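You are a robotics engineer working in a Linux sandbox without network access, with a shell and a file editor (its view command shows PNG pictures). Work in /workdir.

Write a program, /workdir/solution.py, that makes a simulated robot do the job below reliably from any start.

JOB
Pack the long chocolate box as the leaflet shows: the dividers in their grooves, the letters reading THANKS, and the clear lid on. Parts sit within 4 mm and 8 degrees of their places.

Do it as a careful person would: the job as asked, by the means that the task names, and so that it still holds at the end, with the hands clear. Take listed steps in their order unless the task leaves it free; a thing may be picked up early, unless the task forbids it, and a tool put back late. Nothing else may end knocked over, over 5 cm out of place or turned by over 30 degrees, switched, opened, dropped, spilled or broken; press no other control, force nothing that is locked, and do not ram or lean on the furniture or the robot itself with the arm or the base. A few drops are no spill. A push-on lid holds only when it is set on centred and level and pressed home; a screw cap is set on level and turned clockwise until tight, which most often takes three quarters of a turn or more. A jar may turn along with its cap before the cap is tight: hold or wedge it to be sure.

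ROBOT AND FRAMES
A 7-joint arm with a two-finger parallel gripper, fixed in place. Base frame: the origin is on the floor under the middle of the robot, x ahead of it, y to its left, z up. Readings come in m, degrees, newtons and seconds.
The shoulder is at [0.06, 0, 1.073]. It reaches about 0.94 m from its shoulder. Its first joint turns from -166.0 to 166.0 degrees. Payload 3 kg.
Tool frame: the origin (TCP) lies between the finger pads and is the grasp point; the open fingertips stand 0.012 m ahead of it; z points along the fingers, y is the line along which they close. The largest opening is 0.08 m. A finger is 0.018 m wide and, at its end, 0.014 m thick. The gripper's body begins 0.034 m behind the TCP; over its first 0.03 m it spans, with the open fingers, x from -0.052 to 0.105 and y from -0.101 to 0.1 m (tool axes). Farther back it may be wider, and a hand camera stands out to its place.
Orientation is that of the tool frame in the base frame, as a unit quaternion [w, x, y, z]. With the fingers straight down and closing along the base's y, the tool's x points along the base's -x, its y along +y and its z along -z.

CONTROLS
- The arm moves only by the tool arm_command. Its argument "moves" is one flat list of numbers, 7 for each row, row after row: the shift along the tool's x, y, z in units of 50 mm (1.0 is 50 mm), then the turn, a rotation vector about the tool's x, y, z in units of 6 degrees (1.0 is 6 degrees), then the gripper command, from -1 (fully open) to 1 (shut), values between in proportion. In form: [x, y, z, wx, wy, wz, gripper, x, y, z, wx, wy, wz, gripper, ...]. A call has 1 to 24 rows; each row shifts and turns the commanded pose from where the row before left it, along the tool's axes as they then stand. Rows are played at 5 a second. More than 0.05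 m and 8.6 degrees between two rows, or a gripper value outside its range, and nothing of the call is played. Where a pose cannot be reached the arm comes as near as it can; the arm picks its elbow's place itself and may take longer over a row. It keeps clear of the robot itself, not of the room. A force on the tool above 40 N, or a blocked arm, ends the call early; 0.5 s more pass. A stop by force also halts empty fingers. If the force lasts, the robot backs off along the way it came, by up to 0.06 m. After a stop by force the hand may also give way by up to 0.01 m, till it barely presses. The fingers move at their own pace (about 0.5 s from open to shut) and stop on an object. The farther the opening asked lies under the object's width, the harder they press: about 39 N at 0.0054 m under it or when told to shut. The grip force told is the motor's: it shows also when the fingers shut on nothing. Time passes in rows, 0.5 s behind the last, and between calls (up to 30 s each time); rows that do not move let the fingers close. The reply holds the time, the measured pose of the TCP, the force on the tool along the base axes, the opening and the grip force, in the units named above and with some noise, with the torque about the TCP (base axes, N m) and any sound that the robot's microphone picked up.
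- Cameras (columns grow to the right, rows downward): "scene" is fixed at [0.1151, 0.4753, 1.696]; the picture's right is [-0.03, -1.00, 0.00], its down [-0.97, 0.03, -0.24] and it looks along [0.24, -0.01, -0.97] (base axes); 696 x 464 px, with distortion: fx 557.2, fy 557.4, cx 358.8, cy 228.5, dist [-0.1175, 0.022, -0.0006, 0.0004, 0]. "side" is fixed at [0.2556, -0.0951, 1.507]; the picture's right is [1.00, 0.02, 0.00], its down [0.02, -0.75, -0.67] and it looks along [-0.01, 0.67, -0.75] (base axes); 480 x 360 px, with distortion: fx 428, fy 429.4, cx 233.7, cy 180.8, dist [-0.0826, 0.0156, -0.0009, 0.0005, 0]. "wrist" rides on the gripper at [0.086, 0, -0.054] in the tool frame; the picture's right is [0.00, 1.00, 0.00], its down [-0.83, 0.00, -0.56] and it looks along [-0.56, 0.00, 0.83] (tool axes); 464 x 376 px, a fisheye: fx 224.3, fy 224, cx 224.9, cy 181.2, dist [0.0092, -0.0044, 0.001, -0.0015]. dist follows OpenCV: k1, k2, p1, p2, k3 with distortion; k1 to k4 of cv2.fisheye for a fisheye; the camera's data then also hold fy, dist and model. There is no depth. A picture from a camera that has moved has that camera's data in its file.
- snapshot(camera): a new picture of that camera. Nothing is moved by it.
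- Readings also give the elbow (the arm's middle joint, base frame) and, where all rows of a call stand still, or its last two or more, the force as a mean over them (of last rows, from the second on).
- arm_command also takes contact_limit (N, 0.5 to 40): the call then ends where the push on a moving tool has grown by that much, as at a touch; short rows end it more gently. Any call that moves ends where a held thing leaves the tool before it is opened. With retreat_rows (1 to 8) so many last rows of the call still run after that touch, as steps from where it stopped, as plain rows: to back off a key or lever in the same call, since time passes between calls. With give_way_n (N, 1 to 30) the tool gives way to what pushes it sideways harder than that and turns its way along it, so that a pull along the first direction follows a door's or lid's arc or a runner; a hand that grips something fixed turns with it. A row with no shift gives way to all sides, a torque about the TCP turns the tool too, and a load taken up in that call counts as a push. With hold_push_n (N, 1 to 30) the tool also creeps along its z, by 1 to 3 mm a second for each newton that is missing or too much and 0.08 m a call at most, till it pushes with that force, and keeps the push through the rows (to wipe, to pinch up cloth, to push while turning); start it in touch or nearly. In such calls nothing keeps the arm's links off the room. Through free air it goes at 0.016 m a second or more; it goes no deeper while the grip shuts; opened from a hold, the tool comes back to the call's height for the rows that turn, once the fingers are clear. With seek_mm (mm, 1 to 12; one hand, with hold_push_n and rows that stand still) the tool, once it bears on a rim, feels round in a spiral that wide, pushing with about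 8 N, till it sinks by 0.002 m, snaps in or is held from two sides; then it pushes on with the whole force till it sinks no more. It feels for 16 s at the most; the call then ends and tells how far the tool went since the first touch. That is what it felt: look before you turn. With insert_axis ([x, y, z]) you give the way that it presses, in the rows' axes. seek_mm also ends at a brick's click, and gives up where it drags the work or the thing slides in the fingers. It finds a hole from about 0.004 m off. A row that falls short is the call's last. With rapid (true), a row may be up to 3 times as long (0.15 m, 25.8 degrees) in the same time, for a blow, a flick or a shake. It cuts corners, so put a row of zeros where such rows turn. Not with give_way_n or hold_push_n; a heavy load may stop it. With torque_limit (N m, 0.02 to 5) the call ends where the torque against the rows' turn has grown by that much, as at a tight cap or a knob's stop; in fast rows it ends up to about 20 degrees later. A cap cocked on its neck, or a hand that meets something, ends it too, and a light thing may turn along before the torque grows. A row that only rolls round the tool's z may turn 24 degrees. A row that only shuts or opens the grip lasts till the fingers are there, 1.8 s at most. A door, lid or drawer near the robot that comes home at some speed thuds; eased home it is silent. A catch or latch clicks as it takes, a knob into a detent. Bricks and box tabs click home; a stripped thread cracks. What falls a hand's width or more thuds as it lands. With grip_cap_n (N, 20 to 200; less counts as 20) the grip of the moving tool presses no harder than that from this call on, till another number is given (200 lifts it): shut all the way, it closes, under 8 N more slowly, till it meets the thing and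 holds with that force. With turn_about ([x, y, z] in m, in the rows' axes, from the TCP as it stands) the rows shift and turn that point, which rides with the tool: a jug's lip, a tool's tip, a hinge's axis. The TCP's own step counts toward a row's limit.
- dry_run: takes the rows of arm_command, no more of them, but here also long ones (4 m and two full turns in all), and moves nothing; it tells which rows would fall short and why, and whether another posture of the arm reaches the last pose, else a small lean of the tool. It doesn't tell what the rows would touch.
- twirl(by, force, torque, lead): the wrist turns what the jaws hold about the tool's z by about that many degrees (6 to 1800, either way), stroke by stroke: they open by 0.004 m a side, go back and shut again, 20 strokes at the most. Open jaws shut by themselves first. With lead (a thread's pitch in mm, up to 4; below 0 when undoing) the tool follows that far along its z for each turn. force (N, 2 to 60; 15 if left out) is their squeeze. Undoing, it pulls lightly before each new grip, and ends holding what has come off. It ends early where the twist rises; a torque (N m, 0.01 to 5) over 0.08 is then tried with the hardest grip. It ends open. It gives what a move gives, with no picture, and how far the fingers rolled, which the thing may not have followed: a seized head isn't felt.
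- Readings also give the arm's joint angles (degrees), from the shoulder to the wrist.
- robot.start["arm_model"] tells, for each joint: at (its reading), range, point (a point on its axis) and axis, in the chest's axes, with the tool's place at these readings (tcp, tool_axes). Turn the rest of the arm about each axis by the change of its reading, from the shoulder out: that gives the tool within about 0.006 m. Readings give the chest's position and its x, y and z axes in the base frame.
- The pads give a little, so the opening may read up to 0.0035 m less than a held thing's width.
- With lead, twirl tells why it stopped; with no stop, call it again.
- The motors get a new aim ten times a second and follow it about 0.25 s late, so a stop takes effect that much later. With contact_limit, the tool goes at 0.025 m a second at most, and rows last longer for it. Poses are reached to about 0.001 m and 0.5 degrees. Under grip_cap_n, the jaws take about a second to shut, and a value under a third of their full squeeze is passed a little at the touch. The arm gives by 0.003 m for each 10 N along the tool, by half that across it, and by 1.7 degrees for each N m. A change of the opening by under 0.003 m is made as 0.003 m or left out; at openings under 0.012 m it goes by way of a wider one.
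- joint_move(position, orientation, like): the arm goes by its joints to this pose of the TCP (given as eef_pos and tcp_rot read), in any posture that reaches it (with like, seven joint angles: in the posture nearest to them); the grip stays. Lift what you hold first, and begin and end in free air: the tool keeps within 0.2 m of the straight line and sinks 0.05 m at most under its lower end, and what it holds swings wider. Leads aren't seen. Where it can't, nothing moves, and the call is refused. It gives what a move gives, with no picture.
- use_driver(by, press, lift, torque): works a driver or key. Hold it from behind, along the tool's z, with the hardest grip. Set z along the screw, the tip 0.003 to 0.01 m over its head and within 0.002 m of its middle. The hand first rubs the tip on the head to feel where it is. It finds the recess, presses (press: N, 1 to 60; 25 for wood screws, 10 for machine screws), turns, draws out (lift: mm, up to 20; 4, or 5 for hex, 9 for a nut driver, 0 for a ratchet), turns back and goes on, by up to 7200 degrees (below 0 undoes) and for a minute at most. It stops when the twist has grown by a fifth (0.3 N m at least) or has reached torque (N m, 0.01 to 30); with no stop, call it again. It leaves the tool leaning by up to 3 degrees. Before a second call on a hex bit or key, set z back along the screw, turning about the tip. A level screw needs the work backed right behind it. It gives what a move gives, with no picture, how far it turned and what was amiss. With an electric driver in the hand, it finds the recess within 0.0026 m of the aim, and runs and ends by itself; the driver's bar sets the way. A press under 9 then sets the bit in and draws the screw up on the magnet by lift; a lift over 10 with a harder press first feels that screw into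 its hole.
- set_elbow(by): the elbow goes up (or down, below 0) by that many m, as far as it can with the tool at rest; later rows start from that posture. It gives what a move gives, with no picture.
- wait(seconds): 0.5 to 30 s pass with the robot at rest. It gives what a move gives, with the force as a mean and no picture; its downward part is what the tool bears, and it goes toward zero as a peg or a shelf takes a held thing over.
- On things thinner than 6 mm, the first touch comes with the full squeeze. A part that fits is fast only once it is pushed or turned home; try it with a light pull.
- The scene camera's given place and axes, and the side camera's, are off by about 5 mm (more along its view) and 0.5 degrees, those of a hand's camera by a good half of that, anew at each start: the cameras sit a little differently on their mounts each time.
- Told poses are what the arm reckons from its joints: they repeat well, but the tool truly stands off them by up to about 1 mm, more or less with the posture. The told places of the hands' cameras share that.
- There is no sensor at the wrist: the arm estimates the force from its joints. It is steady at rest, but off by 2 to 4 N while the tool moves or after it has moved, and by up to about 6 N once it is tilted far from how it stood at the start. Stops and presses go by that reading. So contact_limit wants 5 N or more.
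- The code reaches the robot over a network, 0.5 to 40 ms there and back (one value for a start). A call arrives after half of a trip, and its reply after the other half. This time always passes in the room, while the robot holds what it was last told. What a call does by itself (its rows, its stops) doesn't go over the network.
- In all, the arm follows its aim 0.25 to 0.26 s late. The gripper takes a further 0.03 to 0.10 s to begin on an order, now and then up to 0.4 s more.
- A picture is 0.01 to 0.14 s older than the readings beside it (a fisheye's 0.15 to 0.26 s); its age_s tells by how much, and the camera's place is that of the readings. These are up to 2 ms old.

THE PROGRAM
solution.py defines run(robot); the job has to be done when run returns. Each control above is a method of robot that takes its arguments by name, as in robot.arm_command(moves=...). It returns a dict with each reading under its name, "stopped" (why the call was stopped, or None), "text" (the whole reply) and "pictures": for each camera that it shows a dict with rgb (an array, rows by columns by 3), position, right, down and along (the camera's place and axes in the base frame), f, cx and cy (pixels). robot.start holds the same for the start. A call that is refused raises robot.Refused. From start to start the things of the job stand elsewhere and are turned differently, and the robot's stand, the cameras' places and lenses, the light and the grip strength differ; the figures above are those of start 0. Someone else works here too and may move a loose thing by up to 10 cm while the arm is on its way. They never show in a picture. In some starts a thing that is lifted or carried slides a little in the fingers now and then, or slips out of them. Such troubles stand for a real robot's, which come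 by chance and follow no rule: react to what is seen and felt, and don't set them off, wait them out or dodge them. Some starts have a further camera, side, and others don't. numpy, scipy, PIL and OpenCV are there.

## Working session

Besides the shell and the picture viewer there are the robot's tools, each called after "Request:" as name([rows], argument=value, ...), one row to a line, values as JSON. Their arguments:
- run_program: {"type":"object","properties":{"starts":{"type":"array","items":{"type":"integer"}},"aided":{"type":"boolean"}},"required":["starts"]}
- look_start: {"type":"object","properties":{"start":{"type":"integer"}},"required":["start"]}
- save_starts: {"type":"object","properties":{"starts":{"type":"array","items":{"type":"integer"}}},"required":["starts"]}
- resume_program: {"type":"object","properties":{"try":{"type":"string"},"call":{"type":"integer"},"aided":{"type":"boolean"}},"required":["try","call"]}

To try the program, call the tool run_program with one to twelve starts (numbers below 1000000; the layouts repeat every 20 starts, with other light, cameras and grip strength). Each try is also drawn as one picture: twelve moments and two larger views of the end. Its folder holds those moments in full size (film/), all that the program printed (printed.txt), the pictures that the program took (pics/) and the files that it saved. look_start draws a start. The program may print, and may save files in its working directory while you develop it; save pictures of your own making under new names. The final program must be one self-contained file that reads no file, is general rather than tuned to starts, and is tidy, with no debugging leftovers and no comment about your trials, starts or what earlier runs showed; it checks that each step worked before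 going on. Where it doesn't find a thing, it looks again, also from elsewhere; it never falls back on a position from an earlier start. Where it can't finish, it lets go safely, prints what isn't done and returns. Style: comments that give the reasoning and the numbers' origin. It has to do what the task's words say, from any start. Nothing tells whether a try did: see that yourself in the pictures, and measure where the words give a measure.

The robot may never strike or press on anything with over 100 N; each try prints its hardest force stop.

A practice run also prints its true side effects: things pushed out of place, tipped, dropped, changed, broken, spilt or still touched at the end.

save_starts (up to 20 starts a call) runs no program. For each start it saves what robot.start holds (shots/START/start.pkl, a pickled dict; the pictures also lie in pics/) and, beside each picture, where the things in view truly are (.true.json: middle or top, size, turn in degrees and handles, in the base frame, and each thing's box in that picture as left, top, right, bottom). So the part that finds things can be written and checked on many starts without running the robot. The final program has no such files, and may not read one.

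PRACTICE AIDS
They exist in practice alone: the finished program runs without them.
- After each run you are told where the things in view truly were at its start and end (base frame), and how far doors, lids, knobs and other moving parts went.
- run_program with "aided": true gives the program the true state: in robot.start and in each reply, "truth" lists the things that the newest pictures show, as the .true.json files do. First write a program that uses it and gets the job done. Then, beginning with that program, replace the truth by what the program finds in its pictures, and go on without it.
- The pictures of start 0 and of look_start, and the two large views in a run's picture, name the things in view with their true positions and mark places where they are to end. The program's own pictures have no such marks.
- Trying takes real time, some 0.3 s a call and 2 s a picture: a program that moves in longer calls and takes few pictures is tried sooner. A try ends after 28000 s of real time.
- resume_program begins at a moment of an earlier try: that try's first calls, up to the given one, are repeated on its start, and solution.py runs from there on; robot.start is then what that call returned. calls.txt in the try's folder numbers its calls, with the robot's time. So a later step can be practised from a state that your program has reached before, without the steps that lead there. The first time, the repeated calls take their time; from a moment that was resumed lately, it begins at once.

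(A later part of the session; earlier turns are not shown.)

```bash
cd /workdir && wc -l src/*.py && cat src/f_arm.py
```

```text
   174 src/a_geometry.py
   264 src/b_vision.py
   133 src/c_parts.py
   187 src/d_survey.py
   137 src/e_letters.py
   172 src/e_loose.py
   206 src/f_arm.py
   339 src/g_job.py
   765 src/h_pack.py
  2377 total

# ------------------------------------------------------------------------------------------ arm

def polar(tool):
    """A tool pose as (radius, azimuth, height, spin, pitch, roll). The spin is the heading of the
    tool's x less the azimuth. The last joint can't go round: it leaves out spins of 25 to 80."""
    heading, pitch, roll = Rotation.from_matrix((tool @ DOWN)[:3, :3]).as_euler('ZYX', degrees=True)
    towards = azimuth(tool[:3, 3])
    return np.array([np.linalg.norm((tool[:3, 3] - SHOULDER)[:2]), towards, tool[2, 3],
                     (heading - towards - 52) % 360 + 52, -pitch, roll])


def from_polar(radius, towards, height, spin, pitch, roll):
    return flat(*SHOULDER[:2], towards) @ flat(radius, 0, spin, height) @ DOWN @ turn(y=pitch) @ turn(x=roll)


def wrist_of(tool):
    """The wrist's centre: 207 mm behind the TCP and 88 mm off the tool's axis, on the robot's side."""
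    behind = apply(tool, (0, 0, -207))
    inward = SHOULDER - behind
    inward -= tool[:3, 2] * (inward @ tool[:3, 2])
    return behind + 88 * inward / np.linalg.norm(inward)


def in_reach(tool):
    """A quick test, with the links of the arm's model: 327 and 393 mm. Folded, they put the wrist
    205 mm from the shoulder; the hand tips outward by 33 degrees past the forearm at the most."""
    radius, towards, _, spin, _, _ = polar(tool)
    wrist = wrist_of(tool) - SHOULDER
    span = np.linalg.norm(wrist)
    if not (205 < span < 712 and 85 < spin < 380):
        return False
    bend = np.arccos((393 ** 2 + span ** 2 - 327 ** 2) / (2 * 393 * span))
    forearm = 12 + np.degrees(bend - np.arcsin(wrist[2] / span))
    dip = np.degrees(np.arccos(tool[:3, 2] @ flat(0, 0, towards)[:3, 0]))
    # The hand has to stay 100 mm from the middle of the robot's base.
    return dip > forearm - 28 and (
        radius > 300 or np.linalg.norm(apply(tool, HAND)[:, :2] - SHOULDER[:2], axis=1).min() > 100)


# What stands out behind the fingers: the body, the camera on its bracket, and the flange.
HAND = np.vstack([Block((-34, -101, -110), (34, 101, -34)).surface(12),
                  Block((-52, -45, -90), (105, 45, -34)).surface(12),
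                  Block((-50, -50, -260), (50, 50, -110)).surface(35)])
# The wrist and the end of the forearm, around the wrist's centre: x points away from the robot.
FOREARM = Block((-200, -130, -60), (60, 130, 60)).surface(30)


@lru_cache(None)
def finger_points(opening):
    return np.vstack([block.surface(6) for block in hand_blocks(opening)[1:]])


class Surroundings:
    """What the hand has to keep clear of: low things, the tall leaflet, the parts being worked on,
    which only the fingers may come near, and whatever stands beside the table."""

    def __init__(self, low, tall, worked, table):
        self.low, self.tall, self.worked, self.table = low, tall, worked, table

    def clear(self, tool, opening, held=None):
        body, fingers = apply(tool, HAND), apply(tool, finger_points(opening))
        points = np.vstack([body, fingers] + ([held.moved(tool).surface(10)] if held else []))
        # Low down, the hand juts out over the edge by no more than it takes to get a letter there.
        if self.table and self.table.overhang(points[points[:, 2] < 160]).max(initial=0) > 115:
            return False
        wrist = wrist_of(tool)
        forearm = apply(flat(*wrist[:2], azimuth(wrist), wrist[2]), FOREARM)
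        # The leaflet is given more room than the rest, since it is only measured from afar.
        tests = ((self.low, points[points[:, 2] < 50], 2), (self.worked, body[body[:, 2] < 50], 2),
                 (self.tall, np.vstack([points, forearm]), 7))
        return fingers[:, 2].min() > 1 and body[:, 2].min() > 6 and all(
            block.gap(near).min(initial=99) > room for blocks, near, room in tests for block in blocks)


GRIP_FORCE = 20         # N, the gentlest grip there is: the parts are card, chocolate and thin plastic
EMPTY = 0.7             # the opening of shut fingers reads 0.2, and 1.5 on a divider
CARRY_HEIGHT = 72       # of the TCP; what it holds then passes 12 mm over the tallest loose part
ABOVE_ALL = 310         # from this height on it passes over the 265 mm of the leaflet too


class Arm:
    """Moves the tool to poses. It ends some 0.5 mm off the commanded one; about half of such a miss
    lasts and half is chance, so the next move takes out half of it."""

    def __init__(self, robot):
        self.robot, self.opening = robot, 80
        # It may begin with the upper arm turned aside or the last joint near a stop (-209, 119).
        joints = robot.start['joint angles']
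        self.twisted = abs(joints[2]) > 15 or not -190 < joints[6] < 100
        self.read(robot.start)
        self.origin = self.tool         # where the next move is reckoned from

    def read(self, reply):
        w, x, y, z = reply['tcp_rot']
        self.tool = pose(np.multiply(reply['eef_pos'], 1000) - (0, 0, TABLE_HEIGHT),
                         Rotation.from_quat([x, y, z, w]).as_matrix())
        self.width = 1000 * reply['grip_width']
        roll, bend = reply['joint angles'][4:6]
        self.twisted |= abs(roll) > 110 and bend < -12      # the forearm rolled over, the wrist bent back

    def row(self, change):
        six = six_of(change)
        return [*six[:3] / 50, *six[3:] / 6, 1 - self.opening / 40]

    def play(self, rows, **limits):
        """Play rows; returns why the arm stopped short, or None."""
        for first in range(0, len(rows), 24):
            try:
                reply = self.robot.arm_command(moves=[float(x) for row in rows[first:first + 24] for x in row],
                                               grip_cap_n=GRIP_FORCE, **limits)
            except self.robot.Refused as refusal:
                raise Trouble(f'the arm refused: {refusal}') from refusal
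            self.read(reply)
            if reply['stopped']:
                self.origin = self.tool
                return reply['stopped']
        return None

    def move(self, *goals, stride=45, touch=None):
        """Go straight from goal to goal, by `stride` mm a row. With `touch` (N) the move ends at a
        contact, and then returns False."""
        rows, here = [], self.origin
        for goal in goals:
            start, six = here, six_of(inv(here) @ goal)
            count = int(max(np.linalg.norm(six[:3]) / stride, np.linalg.norm(six[3:]) / min(8, stride))) + 1
            for i in range(count):
                there = start @ step(six * (i + 1) / count)
                rows.append(self.row(inv(here) @ there))
                here = there
        stopped = self.play(rows + [self.row(np.eye(4))], **({'contact_limit': touch} if touch else {}))
        short = not stopped and distance(self.tool, here) > 8
        self.origin = self.tool if stopped or short else here @ step(six_of(inv(here) @ self.tool) / 2)
        if 'left the tool' in (stopped or '') or self.opening == 0 and self.width < EMPTY:
            raise Slipped('the part slipped out of the fingers')
        if short or stopped and not (touch and 'as much as was asked' in stopped):
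            self.twisted |= polar(here)[0] < 480        # this near, it is in its own way
            raise Trouble(f'the arm stopped: {stopped}' if stopped else 'the arm fell short')
        return not stopped

    def set_opening(self, opening):
        self.opening = min(opening, 80)
        self.play([self.row(np.eye(4))] * 2)

    def joint_move(self, radius, towards, height):
        """Go by the joints to an upright pose, with the elbow up; returns whether there was a way."""
        goal = from_polar(radius, towards, height, 180, 0, 0)
        x, y, z, w = Rotation.from_matrix(goal[:3, :3]).as_quat()
        try:
            self.read(self.robot.joint_move(position=((goal[:3, 3] + (0, 0, TABLE_HEIGHT)) / 1000).tolist(),
                                            orientation=[w, x, y, z], like=[towards, -30, 0, 150, 0, 60, 0]))
        except self.robot.Refused:
            return False
        self.origin = self.tool
        return True

    def untwist(self):
        """The arm keeps an odd posture, such as a flipped wrist, and then reaches little. A move by
        the joints sets it right, rising all the way to a pose higher than the leaflet."""
        for _ in range(3):
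            # The mast on the robot's stand is in the way beyond some 100 degrees.
            towards = float(np.clip(azimuth(self.tool[:3, 3]), -90, 90))
            if any(self.joint_move(radius, towards, height) for radius, height in product((350, 420), (380, 440))):
                break
            # No such move begins close to that mast, so step away from it first.
            steps = (shift(*flat(0, 0, share * towards)[:3, 0] * 70) @ self.tool for share in (0.5, 1, 0))
            aside = next((tool for tool in steps if tool[2, 3] > ABOVE_ALL - 10 and self.accepts([tool])), None)
            if aside is None:
                break
            self.move(aside)
        self.twisted = False

    def accepts(self, goals):
        """Whether the arm itself finds the whole way in reach."""
        rows = [self.row(inv(a) @ b) for a, b in zip([self.tool, *goals], goals)]
        try:
            return not self.robot.dry_run(moves=[float(x) for row in rows for x in row]).get('would fall short')
        except self.robot.Refused:
            return False

    def routes(self, goal, around, held=None):
        """Free ways to a pose, the lowest first. They swing round the shoulder, so that the last
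        joint never has to pass its stop, and draw in towards the robot where the leaflet is near.
        The hand makes its large turns 340 mm or more from the shoulder, clear of the robot's body."""
        start, end = polar(self.tool), polar(goal)
        end[1] = start[1] + wrap(end[1] - start[1])
        turning = np.abs(end - start)[3:].max() > 30
        for height, inward in ((CARRY_HEIGHT, 0), (CARRY_HEIGHT, 50), (100, 0), (100, 100), (140, 50),
                               (140, 150), (220, 100), (330, 0)):
            corners = [start, start.copy(), start.copy(), end.copy(), end.copy(), end]
            for corner in corners[1:-1]:
                corner[2] = max(corner[2], height)
            for corner in corners[2:-2]:
                corner[0] = max(corner[0] - inward, 340 if inward or turning else 0)
            way = []
            for a, b in zip(corners, corners[1:]):
                units = np.abs(b - a) * (1 / 60, a[0] / 57.3 / 60, 1 / 120, 1 / 21, 1 / 15, 1 / 15)
                count = int(np.ceil(np.linalg.norm(units) - 0.02))
                way += [from_polar(*(a + (b - a) * (i + 1) / count)) for i in range(count)]
            if all(around.clear(tool, self.opening, held) for tool in way):
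                yield way or [goal]

    def way_to(self, goal, around, held=None):
        return next((way for way in self.routes(goal, around, held)
                     if self.accepts(way[::-1][::len(way) // 24 + 1][::-1])), None)
```

```bash
cd /workdir && cat src/g_job.py
```

```text
# ------------------------------------------------------------------------------------ workplace

STEADY = (1.5, 1.5, 0.7, 0.3, 0.3, 0.6)     # how far a standing part seems to move from view to view


def groove(box, index):
    """Where a divider belongs: its length lies across the box."""
    return box @ flat((index - 2) * PITCH, 0, 90, FLOOR + CARD[2])


def slot(rack, index):
    return rack @ shift(0, (index - 2) * 36, 10 + CARD[2])


def cell(box, letter):
    return box @ shift((WORD.index(letter) - 2.5) * PITCH, 0, FLOOR + LETTER[2])


def lid_seat(box):
    """The lid goes over the walls and stands on the base."""
    return box @ shift(z=FLOOR + LID[2])


def half_size(name):
    return dict(divider=CARD, lid=LID, rack=PLATE).get(name, LETTER)


def both_ways(where):
    return [where, where @ turn(z=180)]


def nearest_way(where, like):
    """Of the two ways round of a symmetric part, the one that is turned most like a given pose."""
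    return max(both_ways(where), key=lambda way: way[:3, 0] @ like[:3, 0])


def hover(tool):
    return raised(tool, max(CARRY_HEIGHT + 3 - tool[2, 3], 20))


class Parts(dict):
    """The poses of the things on the table, by name."""

    def __missing__(self, name):
        raise Missing(name)


class Workplace:
    """What is known of the things on the table, and the ways to find out more."""

    def __init__(self, robot):
        self.robot, self.arm, self.mount, self.parts = robot, Arm(robot), MOUNT, Parts()
        self.grooves, self.cells, self.slots = set(), set(), set(range(5))      # those that are filled
        self.held = self.grip = None        # the name of the held part, and its pose in the tool frame
        self.table = None
        self.alarms = []                    # each letter that was not found close up, and where
        # The fixed camera is aimed at the middle of the work.
        scene = robot.start['pictures']['scene']
        eye = np.multiply(scene['position'], 1000) - (0, 0, TABLE_HEIGHT)
        self.centre = (eye - np.multiply(scene['along'], eye[2] / scene['along'][2]))[:2]

    def blocks(self, *names):
        blocks = []
        for name in names:
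            where = self.parts.get(name)
            if where is None:
                continue
            if name == 'leaflet':
                blocks += LEAFLET.at(where)
            elif name == 'box':
                blocks += BOX.at(where) + [Block(-CARD, CARD, groove(where, i)) for i in self.grooves]
                blocks += [Block(-LETTER, LETTER, cell(where, letter)) for letter in self.cells]
            elif name == 'rack':
                blocks += RACK.at(where) + [Block(-CARD, CARD, slot(where, i)) for i in self.slots]
            elif name not in WORD:
                blocks.append(Block(-half_size(name), half_size(name), where))
            else:                   # a loose letter, however it may be turned or propped up
                blocks.append(centred(19, 19, 0, max(35, where[2, 3] + 18), flat(*where[:2, 3], 0)))
        return blocks

    def others(self, *names):
        return self.blocks(*(name for name in self.parts if name not in names))

    def around(self, *worked):
        return Surroundings(self.others('leaflet', *worked), self.blocks('leaflet'), self.blocks(*worked), self.table)

    def held_block(self):
        return self.held and Block(-half_size(self.held), half_size(self.held), self.grip)

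    def feasible(self, tool, opening, *worked):
        """Whether the hand can come down to this pose from above."""
        if not (in_reach(tool) and in_reach(hover(tool))):
            return False
        around = self.around(*worked)
        return around.clear(tool, opening) and around.clear(hover(tool), opening)

    def free(self, tool):
        return in_reach(tool) and self.around().clear(tool, self.arm.opening, self.held_block())

    def go(self, tools):
        """Go to the first of these poses that there is a free way to."""
        for tool in filter(self.free, tools):
            for again in (False, True):     # the wrist may flip on the way
                if self.arm.twisted:
                    self.arm.untwist()
                way = self.arm.way_to(tool, self.around(), self.held_block())
                if not way:
                    break
                self.arm.move(*way)
                if again or not self.arm.twisted:
                    return
        raise NoWay('there is no free way')

    def look(self):
        picture = self.robot.snapshot(camera='wrist')['pictures']['wrist']
        view = View(picture, self.arm.width, self.mount, 1)
        view.balance(table_gain(view, view.tool[:2, 3]))
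        if self.held and self.held != 'lid':
            view.hand.append(self.held_block().moved(view.tool).grown(1))
        return view

    def look_from(self, tools):
        self.go(tools)
        return self.look()

    def look_over(self, tool, aside=0):
        """Look at a place with the hand turned as it is to work there. Where there is room, the
        hand stands back, so that the camera looks steeply down and a held part hides nothing."""
        frame = levelled(hover(tool))
        return self.look_from(frame @ shift(-back, side, up) @ inv(frame) @ hover(tool) for side in (aside, 0)
                              for back, up in ((50, 0), (25, 0), (25, 25), (0, 0), (-25, 25)))

    def viewpoints(self, point, reach, pitches, spins):
        """Poses from which the camera has a point in the middle of its picture, that far away."""
        return [flat(*point[:2], azimuth(point) + spin, point[2]) @ DOWN @ turn(y=pitch)
                @ shift(*-MOUNT[:3, 3] - reach * MOUNT[:3, 2]) for pitch in pitches for spin in spins]

    def survey(self, wide=False):
        """Find everything from high up."""
        safe = CARRY_HEIGHT if 'leaflet' in self.parts else ABOVE_ALL
        self.arm.move(raised(self.arm.tool, max(safe - self.arm.tool[2, 3], 0)))
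        towards = azimuth(self.centre)
        radius = np.clip(np.linalg.norm(self.centre - SHOULDER[:2]) - 30, 380, 600)
        spots = [(170, 0), (0, 0), (-170, 0)] + wide * [(-330, 60), (-110, 120), (110, 120), (330, 60)]
        views = [self.look_from(from_polar(radius - back - more, towards + swing, ABOVE_ALL, 180 - swing, 15, 0)
                                for more in (0, 60)) for aside, back in spots for swing in [np.degrees(aside / radius)]]
        if self.mount is MOUNT:
            self.calibrate(views)
        chart = self.chart_of(views)
        for name in ('box', 'rack', 'lid', *WORD):
            if name != self.held and name not in self.cells:
                self.find(name, chart)

    def chart_of(self, views):
        """The chart of the whole table. The hand mustn't come down before the leaflet is known."""
        chart = Chart(views, self.centre)
        leaflet = find_leaflet(chart)
        self.parts['leaflet'] = self.parts['leaflet'] if leaflet is None else leaflet
        chart.hide(self.blocks('leaflet')[:1])
        self.table = Table(chart)
        return chart

    def find(self, name, chart):
        """Look a part up on a chart; returns whether it is there."""
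        taken = np.zeros(chart.xy.shape[:2], bool)
        for other, x, y in (('box', 122, 38), ('rack', 38, 98)):
            if name not in (other, 'box') and other in self.parts:
                taken |= chart.covered(self.parts[other], x, y)
        if name == 'S' and 'lid' in self.parts:     # from afar, the ribbon blurs to its colour
            taken |= chart.covered(self.parts['lid'], 18, 36)
        if name in WORD:
            return self.find_letter(name, chart, taken)
        finder = dict(box=find_box, rack=find_rack, lid=find_lid)[name]
        where = finder(chart, taken | (self.table.overhang(chart.xy) > 60))
        if where is not None:
            where[2, 3] = LID[2] * (name == 'lid')      # from afar, heights are off by some mm
            # The slots and cells keep their numbers; at first, the word is to read from the side
            # that the leaflet is read from.
            self.parts[name] = nearest_way(where, self.parts.get(name, self.parts['leaflet']))
        return where is not None

    def find_letter(self, letter, chart, taken):
        """On the table or, after a fall, on the box or the rack. A place that has been a false alarm
        is only tried again when there is no better one."""
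        def alarms(place):
            return sum(name == letter and distance(place, other) < 25 for name, other in self.alarms)

        on_table = self.table.overhang(chart.xy) < 15
        places = [flat(*spot, 0, 15) for spot in letter_patches(chart, letter, on_table & ~taken)]
        for view in chart.views:
            view.be_picky(letter)
        places += [flat(*spot, 0, 27) for spot in letter_patches(chart, letter, taken)]
        if places:
            self.parts[letter] = min(places, key=alarms)
        return any(not alarms(place) for place in places)

    def aloft(self, where):
        """Whether a letter lies on the box or the rack."""
        return min(block.gap((*where[:2, 3], 3)) for block in self.blocks('box', 'rack')) < 8

    def search(self, name):
        """Look for a part around where it was, and failing that on the whole table."""
        if name in self.parts and self.mount is not MOUNT:
            point = self.parts[name][:3, 3]
            with suppress(NoWay):
                views = [self.look_from(self.viewpoints(point, 270, (15, 0, 35), spins))
                         for spins in ((210, 180, 250, 290), (150, 180, 110))]
                chart = Chart(views, point[:2])
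                chart.hide(self.blocks('leaflet')[:1])
                if self.find(name, chart):
                    return
        self.survey(wide=True)

    def calibrate(self, views):
        """Find the camera's true place on the hand: seen with the hand turned and tipped in
        different ways, the box has to stay where it is."""
        self.find('box', self.chart_of(views))
        box, views = self.parts['box'], list(views)
        for reach, pitches, spins in ((230, (25, 12, 0), (180, 200, 160)), (190, (0, 25), (110, 130, 150)),
                                      (190, (0, 25), (200, 180, 220)), (190, (25, 0), (290, 260, 230))):
            with suppress(NoWay):
                views.append(self.look_from(self.viewpoints(box[:3, 3], reach, pitches, spins)))
        for _ in range(3):      # with a better mount, a view that was fitted to the wrong edges comes right
            fits = [fit_lengthwise(BOX, view, box, (4, 4, 3, 0.5, 0.5, 1), self.blocks('leaflet')) for view in views]
            good = [(view, where) for view, (where, share) in zip(views, fits) if share > 0.55]
            if len(good) < 5:
                raise Missing('box')
            mount, box = fit_mount(BOX, *zip(*good), flat(*box[:2, 3], heading_of(box)))
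            for view in views:
                view.mount = mount
        self.mount, self.parts['box'] = mount, box

    def refit(self, name, view):
        """Measure the box, the rack or the lid again; it has to be about where it was."""
        last, others = self.parts[name], self.others(name, 'lid')
        if name == 'lid':
            where, share = fit_lid(view, flat(*last[:2, 3], heading_of(last), LID[2]), (2, 3, 0.7, 0.3, 0.3, 2), others)
        else:                   # what it holds hides some of its edges, and goes along with it
            model = copy.copy(BOX if name == 'box' else RACK)
            model.blocks = [block.moved(inv(last)) for block in self.blocks(name)]
            where, share = fit_lengthwise(model, view, flat(*last[:2, 3], heading_of(last)), STEADY, others)
        if share < 0.58:
            raise Missing(name)
        self.parts[name] = levelled(where)
        return self.parts[name]

    def close_views(self, near):
        """Pictures of a spot from some 140 mm, from one side and the other."""
        # The camera's places; the second lot serves where the leaflet leaves little room.
        lots = ([(35, 55), (35, -55), (100, 50), (100, -50), (15, 0)],
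                [(60, 110), (60, -110), (150, 0), (130, 100), (130, -100)])
        spins = np.clip(polar(self.arm.tool)[3], 130, 330), 180, 230, 130, 280, 350
        for spots, pitch, spin in product(lots, (0, 15, 30, -15), spins):
            frame, lean = flat(*near[:2], azimuth(near) + spin, 90), DOWN @ turn(y=pitch)
            ahead = apply(lean, MOUNT[:3, 3])[0]
            tools = list(filter(self.free, (frame @ shift(x - ahead, y) @ lean for x, y in spots)))
            for tool in tools if len(tools) > 1 else ():
                with suppress(NoWay):
                    yield self.look_from([tool])

    def measure_letter(self, letter):
        """A loose letter's full pose, from two views or more, and whether its strokes were seen.
        On the box or the rack it is partly hidden, so more views and fewer edges are asked for."""
        near, aloft, silhouettes = self.parts[letter][:3, 3], self.aloft(self.parts[letter]), []
        blocks = self.blocks('box', 'rack', 'leaflet')
        for count, view in enumerate(islice(self.close_views(near), 7)):
            if aloft:
                view.be_picky(letter)
            silhouette = Silhouette(view, letter, near, blocks)
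            if silhouette.found:
                silhouettes.append(silhouette)
                near = silhouette.at_height(27 if aloft else 15)
                if len(silhouettes) > 1 + aloft:
                    where, read, share = letter_pose(letter, silhouettes, near, blocks)
                    if share > 0.55 - 0.1 * aloft and (read or count > 3):
                        self.parts[letter] = grounded(where, (FLOOR,) if self.aloft(where) else (0, BOARD))
                        return self.parts[letter], read
            elif count > 1 and not silhouettes:
                break
        self.alarms.append((letter, self.parts[letter]))
        raise Missing(letter)

    def clues_in(self, views):
        """The box's base, the known dividers, the H and the leaflet's picture are golden themselves."""
        box, rack = self.blocks('box'), self.blocks('rack')
        walls, wood = box[1:len(BOX.blocks)], rack[:len(RACK.blocks)]
        golden = [block for block in box + rack if block not in walls + wood]
        golden += self.blocks('H') + self.blocks('leaflet')[:1]
        return [Clues(view, walls + wood + self.blocks(*'TANKS'), golden) for view in views]

    def empty_seats(self):
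        """The grooves and slots without a divider: the set that each would join, its index and its pose."""
        return [(filled, index, place_in(self.parts[name], index))
                for filled, place_in, name in ((self.grooves, groove, 'box'), (self.slots, slot, 'rack'))
                for index in range(5) if index not in filled]

    def divider_near(self, near):
        """The likeliest pose of a stray divider around a spot, and its score."""
        views = list(islice(self.close_views(near), 4))
        if not views:
            return pose(near), 0
        for name in ('box', 'rack'):        # fishing for it may have moved them
            if self.blocks(name)[0].gap(near) < 60:
                with suppress(Missing):
                    self.refit(name, views[0])
        clues, box = self.clues_in(views), self.parts['box']
        relief = Relief(self.others('divider', 'leaflet'), near)
        loose = list(relief.settle(improve(clues, loose_guesses(near, relief))))
        lots = [lot for _, _, place in self.empty_seats() for lot in seat_guesses(place)]
        return best_of(loose + improve(clues, [*lots, *floor_guesses(box)]))

    def measure_divider(self, origin):
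        """The pose of the one that fell. It is looked for where it was lost, and then around there,
        first towards where it came from. Chance scores up to 0.19, but so may one deep in the box."""
        last, finds = self.parts['divider'][:3, 3], []
        ring = last + np.pad(115 * COMPASS[::4], ((0, 0), (0, 1)))
        for near in (last, *sorted(ring, key=lambda spot: distance(pose(spot), origin))):
            card, score = self.divider_near(near)
            if score > 0.16 and np.linalg.norm((card[:3, 3] - near)[:2]) > 35:      # it shows best from right over it
                card, score = self.divider_near(card[:3, 3])
            finds.append((card, score))
            if score > 0.2:
                break
        card, score = best_of(finds)
        if score < 0.1:
            raise Trouble('the fallen divider is not to be seen')
        self.parts['divider'] = card
        return card

    def measure_lid(self):
        """The lid's full pose, however it has fallen."""
        near = self.parts['lid'][:3, 3]
        clues = [LidClues(view) for view in islice(self.close_views(near), 4)]
        lid, score = best_of(improve(clues, lid_guesses(clues, near))) if clues else (None, 0)
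        if score < 0.1:         # its ribbon alone gives 0.2, other violet things about 0
            raise Missing('lid')
        self.parts['lid'] = lid
        return lid
```

```bash
cd /workdir && sed -n 1,400p src/h_pack.py
```

```text
# ------------------------------------------------------------------------------------------ job

TOUCH = 9               # N; less than 8 is mistaken for a contact when the arm changes direction


def wiggle(first, last, swings):
    """Steps from one to another, each put off the straight way by a swing (x, y)."""
    return np.linspace(first, last, len(swings)) + np.pad(swings, ((0, 0), (0, 4)))


# The parts have less play than the arm and the camera together can be off by. So each is tipped,
# one corner goes in first with room to spare, and nudges its wall while the part is levelled: that
# leaves all the play to the other side. Where that doesn't help, the part is wiggled as it passes
# the rim, 14 mm over the floor; the lagging arm makes about two thirds of each swing.
# Given are the first corner and the steps of its way, as shifts from its place and turns about itself.
WAYS_IN = dict(
    # 0.5 mm of play to each wall, and 1 mm to each side of a groove. The nudge goes on while the
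    # second end passes the rim, faster than the arm's jitter, so that the touch is never lost.
    # Nudged off its middle, the box swings round by 0.8 degrees, and the divider turns along.
    divider=((-CARD[0], 0, -CARD[2]),
             [(1.5, 0, 18, 0, -12, 0),
              *wiggle((1.5, 0, 14.3, 0, -12, 0), (1.5, 0, 11.5, 0, -12, 0), [(0, y) for y in (0, 1.3, -1.3, 0.8)]),
              (1.5, 0, 10, 0, -12, 0), (-0.8, 0, 10, 0, -10, 0.6), (-4.3, 0, 10, 0, -2.5, 0.8),
              (-4.3, 0, 8, 0, -1, 0.8), (-4, 0, 1, 0, 0, 0.8)]),
    # 1.75 mm to each divider, whose top is 26 mm up, and 1.5 mm to each wall.
    letter=((-LETTER[0], 0, -LETTER[2]),
            [(1.5, 0, 30, 0, -10, 0), (1.5, 0, 23, 0, -10, 0), (-1.2, 0, 22.5, 0, -9, 0), (-1.2, 0, 21.5, 0, 0, 0),
             *wiggle((0, 0, 15.5, 0, 0, 0), (0, 0, 12, 0, 0, 0), [(-1, 1.6), (-1, -1.6), (1, -1.6), (1, 1.6)] * 2),
             (0, 0, 10, 0, 0, 0), (0, 0, 1, 0, 0, 0)]),
    # About 1 mm all round the walls; it is levelled first across the box and then along it.
    lid=(-LID, [(-1.8, -1.8, 18, 6, -3, 0), (-1.8, -1.8, 11, 6, -3, 0), (1.5, 1.5, 10.8, 6, -3, 0),
                (1.5, 1.5, 10.5, 0, -3, 0), (1.5, 0.8, 10, 0, 0, 0), (0.5, 0.3, 6, 0, 0, 0), (0.5, 0.3, 0, 0, 0, 0)]))
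ENDS = (0, 180)         # which end goes in first: that away from the camera, or that towards it


def way_in(kind, place, grip, end, box):
    """The tool's poses on the way into a place."""
    corner, steps = WAYS_IN[kind]
    tool = place @ inv(grip)
    pivot = nearest_way(place, tool) @ turn(z=end) @ shift(*corner)
    swing = np.clip(-apply(inv(pivot), box[:3, 3])[1] / PITCH, -1, 1)
    return [pivot @ step(numbers) @ inv(pivot) @ tool for numbers in np.multiply(steps, (1, 1, 1, 1, 1, swing))]


def from_above(top, depth, pitch=0):
    """The tool's pose in a part's frame, closing along its y, with the fingertips reaching `depth`
    below its top."""
    tips = 12 * np.cos(np.radians(pitch)) + 9 * abs(np.sin(np.radians(pitch)))
    return shift(z=top - depth + tips) @ DOWN @ turn(y=pitch)


# The hand is tipped where it has to reach far or keep clear of something.
CARD_HOLDS = [from_above(CARD[2], 15, pitch) for pitch in (0, 10, -10, 20, -15)]
FLIPS = (turn(), turn(x=180), turn(y=180), turn(z=180))     # a divider looks the same after each


def resting_face(where):
    """The turn of a part's frame that has its z most nearly up."""
    faces = (turn(), turn(x=180), turn(x=90), turn(x=-90), turn(y=90), turn(y=-90))
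    return max(faces, key=lambda face: (where @ face)[2, 2])


def at_rest(where, half):
    """The pose of a part of these half sizes once it has settled on the table."""
    face = resting_face(where)
    return flat(*where[:2, 3], heading_of(where @ face), np.abs(face[:3, 2]) @ half) @ inv(face)


def tipping_moves(where):
    """Ways to tip a letter that lies on its side or face over its edge: the hold, and the hand's
    pitch on letting go. Those that begin with the hand nearly upright come first."""
    resting, moves = resting_face(where), []
    top = np.abs(resting[:3, 2]) @ LETTER
    for (first, last), spin in product(((-18, 45), (-10, 48), (45, -18), (38, -20)), range(0, 360, 90)):
        frame = resting @ turn(z=spin)
        side = 1 if tilt_of(where) > 135 else frame[2, 0]       # 1 where the strokes face the camera
        if side * np.sign(last) > 0.9 and tilt_of(where @ resting) < 20:
            moves.append((frame @ from_above(top, 18, first), last))
    return moves


def carrying_moves(where):
    """Like tipping_moves, but the letter is only carried off. The last resorts, for a tight spot,
    take it by its corners, by its very top, or with the hand aslant."""
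    level, top, moves = inv(where) @ levelled(where @ resting_face(where)), np.abs(where[2, :3]) @ LETTER, []
    for spin, depth, pitch, roll in product(range(0, 360, 15), (top + 1, 12, 7),
                                            (0, 10, -10, 17, -17, -23, 30, 40), (0, 15, -15)):
        hold = level @ turn(z=spin) @ from_above(top, depth, pitch) @ turn(x=roll)
        twist = np.degrees(np.arccos(min(np.abs(hold[:3, 1]).max(), 1)))        # between the pads and its faces
        if depth > 7 or twist < 20:
            moves.append((abs(pitch) + abs(roll) + 2.5 * twist - depth + 100 * (depth == 7), (hold, pitch)))
    return [move for _, move in sorted(moves, key=lambda move: move[0])]


def standing(card):
    """A divider's pose once it has tipped from its lower corner onto its long edge, on the table."""
    corner = np.array([-np.sign(card[2, 0]), 0, -1]) * CARD
    return flat(*apply(card, corner)[:2], heading_of(card)) @ shift(*-corner)


def span(name, hold):
    """A part's width between the pads."""
    return 2 * np.abs(hold[:3, 1]) @ half_size(name)


def effort(pick, put):
    """Less is better: little turning of the wrist, well away from its stops."""
    a, b = polar(pick)[3], polar(put)[3]
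    return abs(a - b) + abs(a - 230) / 2 + abs(b - 230) / 2


def in_place(where, place):
    """Whether a part sits within the 4 mm and 8 degrees that the job allows."""
    miss = six_of(inv(place) @ where)
    return np.linalg.norm(miss[:3]) < 4 and np.linalg.norm(miss[3:]) < 8


class Packer(Workplace):
    """The steps of the job. Each may be begun again after a trouble, with or without its part in hand."""

    def __init__(self, robot):
        super().__init__(robot)
        self.hold = None            # how the last part was taken
        self.origin = None          # and where from
        self.jolted = False         # whether it has since been pushed against something
        self.rack_home = None       # once the rack has been drawn away: the hold, and where it stood
        self.lid_astray = False     # whether the lid may lie otherwise than level on the table
        self.doubts = set()         # the parts that were put in, but did not show in their places

    # -- taking and putting

    def can_put(self, kind, place, grip, opening, *gone, ends=ENDS):
        ways = (way_in(kind, place, grip, end, self.parts['box']) for end in ends)
        return any(all(self.feasible(way[i], opening, 'box', *gone) for i in (0, 2, -1)) for way in ways)

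    def plan_hold(self, kind, name, part, holds, openings, places):
        """Of the holds (tool poses in the part's frame) and their mirror images, the first with
        which the part can be both taken and put into one of the places; or None."""
        for hold in holds:
            plans = [(effort(part @ way, place @ way), way) for way in (hold, turn(z=180) @ hold)
                     if self.feasible(part @ way, openings[0], name)
                     for place in places if self.can_put(kind, place, inv(way), openings[1], name)]
            if plans:
                return min(plans, key=lambda plan: plan[0])[1]
        return None

    def descend(self, name, tool, grazing=False):
        """With `grazing`, the fingertips are meant to touch what the part lies on, so they go slowly."""
        stride, short = (0.6, 3.2) if grazing else (5, 2)
        self.arm.move(hover(tool), raised(tool, 24))
        if not self.arm.move(tool, stride=stride, touch=TOUCH) and distance(self.arm.tool, tool) > short:
            self.lift()
            raise Trouble(f'the fingers met something on the way to the {name}')

    def pick(self, name, part, hold, grazing=False):
        self.descend(name, part @ hold, grazing)
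        self.take(name, part, hold)

    def go_and_pick(self, name, part, hold, opening, grazing=False):
        self.arm.set_opening(opening)
        self.go([hover(part @ hold)])
        self.pick(name, part, hold, grazing)
        self.lift()

    def take(self, name, part, hold):
        """Shut the fingers; they have to stop on the part's width, less the 3.5 mm that the pads may
        give. A part that is taken by its corners may turn till its faces meet the pads."""
        arm, opening = self.arm, self.arm.opening
        least = 2 * half_size(name)[np.abs(hold[:3, 1]) > 0.45].min()
        arm.set_opening(0)
        if not max(least - 3.5, EMPTY) < arm.width < span(name, hold) + 1.5:
            self.release(opening)
            raise Trouble(f'the fingers did not get the {name}')
        # The pads bring the part to their middle and square to themselves.
        planned, measured = inv(hold), inv(arm.tool) @ part
        self.held, self.grip = name, shift(*(measured - planned)[:3, 3] * (1, 0, 1)) @ planned
        self.hold, self.origin, self.jolted = hold, part, False
        self.parts.pop(name, None)

    def lift(self):
        self.arm.move(hover(self.arm.tool), stride=15)

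    def release(self, opening):
        self.arm.set_opening(opening)
        self.held = None
        self.lift()

    def lower(self, wheres):
        """Carry the held part to the first of these poses that there is a way to, the last bit
        gently and only till it touches; returns that pose."""
        for where in wheres:
            tool = where @ inv(self.grip)
            with suppress(NoWay):
                self.go([hover(tool)])
                self.arm.move(raised(tool, 14))
                self.arm.move(tool, stride=3, touch=TOUCH)
                return where
        raise NoWay(f'there is no free way to set the {self.held} down')

    def set_down(self, wheres, opening):
        self.parts[self.held] = self.lower(wheres)
        self.release(opening)

    def check_grip(self, view, x=1.2, z=2.5):
        """Measure the held part again, given how far it may have slid along the pads in x and z.
        Unless it is jolted, it only slides down. Returns whether it showed clearly."""
        view, guess = copy.copy(view), view.tool @ self.grip
        sigma = (x, 0.5, z, 0.2, 0.7, 0.4)
        view.hand = [] if self.held == 'divider' else view.hand[:len(hand_blocks(0))]
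        if self.held == 'lid':
            where, share = fit_lid(view, guess, sigma)
        elif self.held == 'divider':    # its one corner can't tell a turn from a slide
            where, share = fit_held_card(view, guess, np.multiply(sigma, (0.5, 1, 1, 1, 0, 1)))
        else:                           # from one guess alone, a stroke may be taken for its neighbour
            sigma = np.multiply(sigma, (1, 1, 1, 1, 4, 1) if self.jolted else (0.25, 1, 1, 1, 0.5, 1))
            where, share = best_of(fit(letter_model(self.held), [view], raised(guess, -slide), sigma)
                                   for slide in (0, 4, 8))
        if share < (0.8 if self.held == 'divider' else 0.55):
            return False
        self.grip = inv(view.tool) @ where
        return True

    def insert(self, kind, place_in, either_way, opening, ends=ENDS):
        """Put the held part into its place, which `place_in` gives for a pose of the box, and let go."""
        arm, place = self.arm, place_in(self.parts['box'])
        ways = [way for way in both_ways(place)[:1 + either_way] if self.can_put(kind, way, self.grip, opening)]
        if not ways:
            raise Trouble(f'the place for the {self.held} is out of reach')
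        place = min(ways, key=lambda way: effort(arm.tool, way @ inv(self.grip)))
        for aside in (0, 25, -25):      # another background may show the held part better
            view = self.look_over(place @ inv(self.grip), aside)
            place = nearest_way(place_in(self.refit('box', view)), place)
            if self.check_grip(view):
                break
        end = next((end for end in ends if self.can_put(kind, place, self.grip, opening, ends=[end])
                    and arm.accepts(way_in(kind, place, self.grip, end, self.parts['box']))), None)
        if end is None:
            raise Trouble(f'the arm cannot tip the {self.held} into its place')
        over = way_in(kind, place, self.grip, end, self.parts['box'])[0]
        arm.move(raised(over, max(CARRY_HEIGHT - over[2, 3], 10)), raised(over, 10))
        arm.move(raised(over, 2))
        # From here the box is seen as the part was, so that the errors of the camera's mount cancel.
        place = nearest_way(place_in(self.refit('box', self.look())), place)
        way = way_in(kind, place, self.grip, end, self.parts['box'])
        if kind == 'letter':        # the fingertips have to stay over the rim
            tips = apply(way[-1], finger_points(opening))[:, 2].min() - self.parts['box'][2, 3]
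            way[-1] = raised(way[-1], max(RIM + 1 - tips, 0))
        if not arm.move(*way, stride=2, touch=TOUCH) and distance(arm.tool, way[-1]) > 2.5:
            self.jolted = True
            self.lift()
            raise Trouble(f'the {self.held} did not go in')
        self.release(opening)
        # The box has gone along with the nudge.
        self.parts['box'] = levelled(shift(*(way[-1] @ self.grip - place)[:2, 3]) @ self.parts['box'])

    def shows(self, model, place_in, least):
        """Whether the part that was just let go shows in its place, from one side or the other."""
        tool = self.arm.tool
        for aside in (35, -35):
            view = self.look_over(raised(tool, -20), aside)
            box = self.refit('box', view)
            where, share = fit(model, [view], place_in(box), (1.2, 1.2, 1.2, 2, 2, 1.5), BOX.at(box), 5)
            if share > least and in_place(where, place_in(box)):
                return True
        return False

    def needs_redoing(self, label, shown):
        """A part that doesn't show in its place is put in anew, but only once: the doubt may be the camera's."""
        redo = not shown and label not in self.doubts
        (self.doubts.discard if shown else self.doubts.add)(label)
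        return redo

    def take_out(self, name, place):
        """Take the last part out again, as it was let go. The step then has to begin anew."""
        origin, self.parts[name] = self.origin, place
        hold = min((shift(z=2) @ way @ self.hold for way in both_ways(np.eye(4))),
                   key=lambda hold: effort(self.arm.tool, place @ hold))
        self.go([hover(place @ hold)])
        self.pick(name, place, hold)
        self.origin = origin
        self.lift()
        raise Trouble(f'the {name} did not show in its place')

    # -- sliding

    def plan_slide(self, name, lots, opening, serves):
        """For the rack or the lid: a hold from the first lot that has one, and the shortest free way
        over the table to a pose that serves."""
        self.survey()
        start, half = self.parts[name], half_size(name)
        vacated = self.table.chart.covered(start, half[0] + 15, half[1] + 15)
        others, shell = self.others(name), Block(-half, half).surface(10)
        lots = [[hold for hold in holds if self.feasible(start @ hold, opening, name)] for holds in lots]
        steps = [0, 15, -15, 30, -30, 45, -45, 60, -60, 80, -80, 110, -110, 150, -150]
        changes = sorted(product(steps, steps, (0, 12, -12, 24, -24)), key=lambda c: np.hypot(*c[:2]) + abs(c[2]))
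        for holds, (x, y, angle) in product(lots, changes[1:]):
            # Fingers that stand beside a part can only push it ahead of them.
            holds = [hold for hold in holds
                     if abs(hold[1, 3]) < half[1] or -np.sign(hold[1, 3]) * y >= 2 * abs(x) + abs(angle)]
            way = [start @ flat(share * x, share * y, share * angle) for share in (0.25, 0.5, 0.75, 1)]
            # It has to serve even if the part stays a little behind.
            if (holds and all(block.gap(apply(at, shell)).min() > 4 for at in way for block in others)
                    and serves(way[-2]) and serves(way[-1])
                    and all(self.table.bare_share(at, *half[:2], vacated) > 0.95 for at in way)):
                for hold in holds:
                    if all(self.feasible(at @ hold, opening, name) for at in way):
                        return hold, way
        raise Trouble(f'there is no room to slide the {name}')

    def slide_rack(self, hold, goal):
        """Take the rack by its plate and draw it over the table."""
        self.arm.set_opening(74)
        rack = self.refit('rack', self.look_over(self.parts['rack'] @ hold))
        self.pick('rack', rack, hold)
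        try:
            self.arm.move(raised(flat(*goal[:2, 3], heading_of(goal), rack[2, 3]) @ hold, 0.5), stride=4, touch=TOUCH)
        finally:
            self.parts['rack'] = levelled(self.arm.tool @ self.grip)
            self.release(74)

    def slide_lid(self):
        """Draw the lid away from the leaflet with the fingers behind its far side or, where there is
        no room for them, on its top. From 3 mm off they come 5 mm nearer: the arm gives by the rest."""
        sides = list(product((0, -10, -17), (90, -90)))
        behind = [turn(z=spin) @ shift(-LID[1] - 12) @ from_above(LID[2], 12, pitch) for pitch, spin in sides]
        on_top = [turn(z=spin) @ from_above(LID[2], -3, pitch) for pitch, spin in sides[:4]]
        hold, way = self.plan_slide('lid', (behind, on_top), 50, lambda lid: self.plan_lid(lid) is not None)
        nearer = shift(y=-5 * np.sign(hold[1, 3])) if abs(hold[1, 3]) > LID[1] else shift(z=-5)
        self.arm.set_opening(50)
        lid = self.refit('lid', self.look_over(self.parts['lid'] @ hold))
        self.descend('lid', lid @ hold)
        way = [flat(*at[:2, 3], heading_of(at), lid[2, 3]) for at in way]
        self.arm.move(*(at @ nearer @ hold for at in (lid, *way)), way[-1] @ hold, stride=4)
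        self.parts['lid'] = way[-1]
        self.lift()

    # -- dividers

    def plan_divider(self, rack, source, index):
        places = both_ways(groove(self.parts['box'], index))
        return self.plan_hold('divider', 'rack', slot(rack, source), CARD_HOLDS, (14, 14), places)

    def fetch_divider(self, index):
        """Take the nearest divider; if it is too far off or under the leaflet, draw the rack nearer."""
        source = min(self.slots, key=lambda i: polar(slot(self.parts['rack'], i))[0])
        if self.plan_divider(self.parts['rack'], source, index) is None:
            holds = [flat(0, y, spin) @ from_above(2 * PLATE[2], 7)
                     for y, spin in product((0, 45, -45, 75, -75), (90, -90))]
            hold, way = self.plan_slide('rack', [holds], 74, lambda rack: all(
                self.plan_divider(rack, i, index) is not None for i in self.slots))
            self.rack_home = self.rack_home or (hold, self.parts['rack'])
            self.slide_rack(hold, way[-1])
        hold = self.plan_divider(self.parts['rack'], source, index)
        if hold is None:
            raise Trouble('no divider is in reach')
        self.arm.set_opening(14)
        rack = self.refit('rack', self.look_over(slot(self.parts['rack'], source) @ hold))
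        self.pick('divider', slot(rack, source), hold)
        self.slots.remove(source)
        self.lift()

    def regrip_divider(self, index):
        """Let the divider drop onto its long edge on the table, between loosened fingers, and take
        it anew. That tells how deep it sits between them, and a picture tells the rest."""
        arm, places = self.arm, both_ways(groove(self.parts['box'], index))
        hold = max(CARD_HOLDS, key=lambda hold: any(self.can_put('divider', place, inv(hold), 14) for place in places))
        self.grip = max((self.grip @ flip for flip in FLIPS), key=lambda grip: np.trace((grip @ hold)[:3, :3]))
        card = arm.tool @ self.grip
        heading = heading_of(card @ turn(z=90)) - 90 - azimuth(card[:3, 3])
        # From a corner it falls onto the long edge, as long as that rises by less than 56 degrees.
        drops = (flat(*spot, azimuth(spot) + heading + angle) @ turn(y=slope) for slope, spot, angle in product(
            (0, 20, -20, 40, -40), self.free_spots('divider', card[:2, 3]), (0, 40, -40, 80, -80)))
        drops = (raised(drop, 2 - apply(drop, SIGNS * CARD)[:, 2].min()) for drop in drops)
        stand = standing(self.lower(drop for drop in drops if self.feasible(drop @ inv(self.grip), 14)
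                                    and self.feasible(standing(drop) @ hold, 14)))
        tumbled = abs(self.origin[2, 2]) < 0.9
        arm.set_opening(7)
        arm.move(stand @ hold, stride=3, touch=TOUCH)
        self.take('divider', stand, hold)
        arm.move(raised(arm.tool, 20), stride=15)
        if not self.check_grip(self.look(), x=6, z=0.3) and tumbled:
            self.put_back()
            raise Trouble('the divider did not show between the fingers')

    def plan_by_faces(self, card):
        """For a fallen divider that stands or leans steeply: the upright pose that the closing fingers
        bring it to, the hold and their opening; or None."""
        lean = np.degrees(np.arctan2(card[2, 1], np.hypot(*card[:2, 1])))
        corners = apply(card, SIGNS * CARD * (1, 0, 1))
        foot = flat(*corners[corners[:, 2].argmin(), :2], heading_of(card @ turn(z=90)) - 90, corners[:, 2].min())
        upright = foot @ turn(x=-lean) @ inv(foot) @ card
        top = apply(upright, SIGNS * CARD)[:, 2].max()
        opening = 16 + 2 * (top - foot[2, 3]) * abs(card[2, 1])
        for depth, pitch, along, spin in product((13, 9, 6), (0, 15, -15, 30), (0, 10, -10), (0, 180)):
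            tool = flat(*upright[:2, 3], heading_of(foot) + spin) @ shift(along) @ from_above(top, depth, pitch)
            if (abs(lean) < 40 and top - depth < corners[:, 2].max() - 4
                    and all(self.feasible(tool, width, 'divider') for width in (opening, 2))):
                return upright, inv(upright) @ tool, opening
        return None
```

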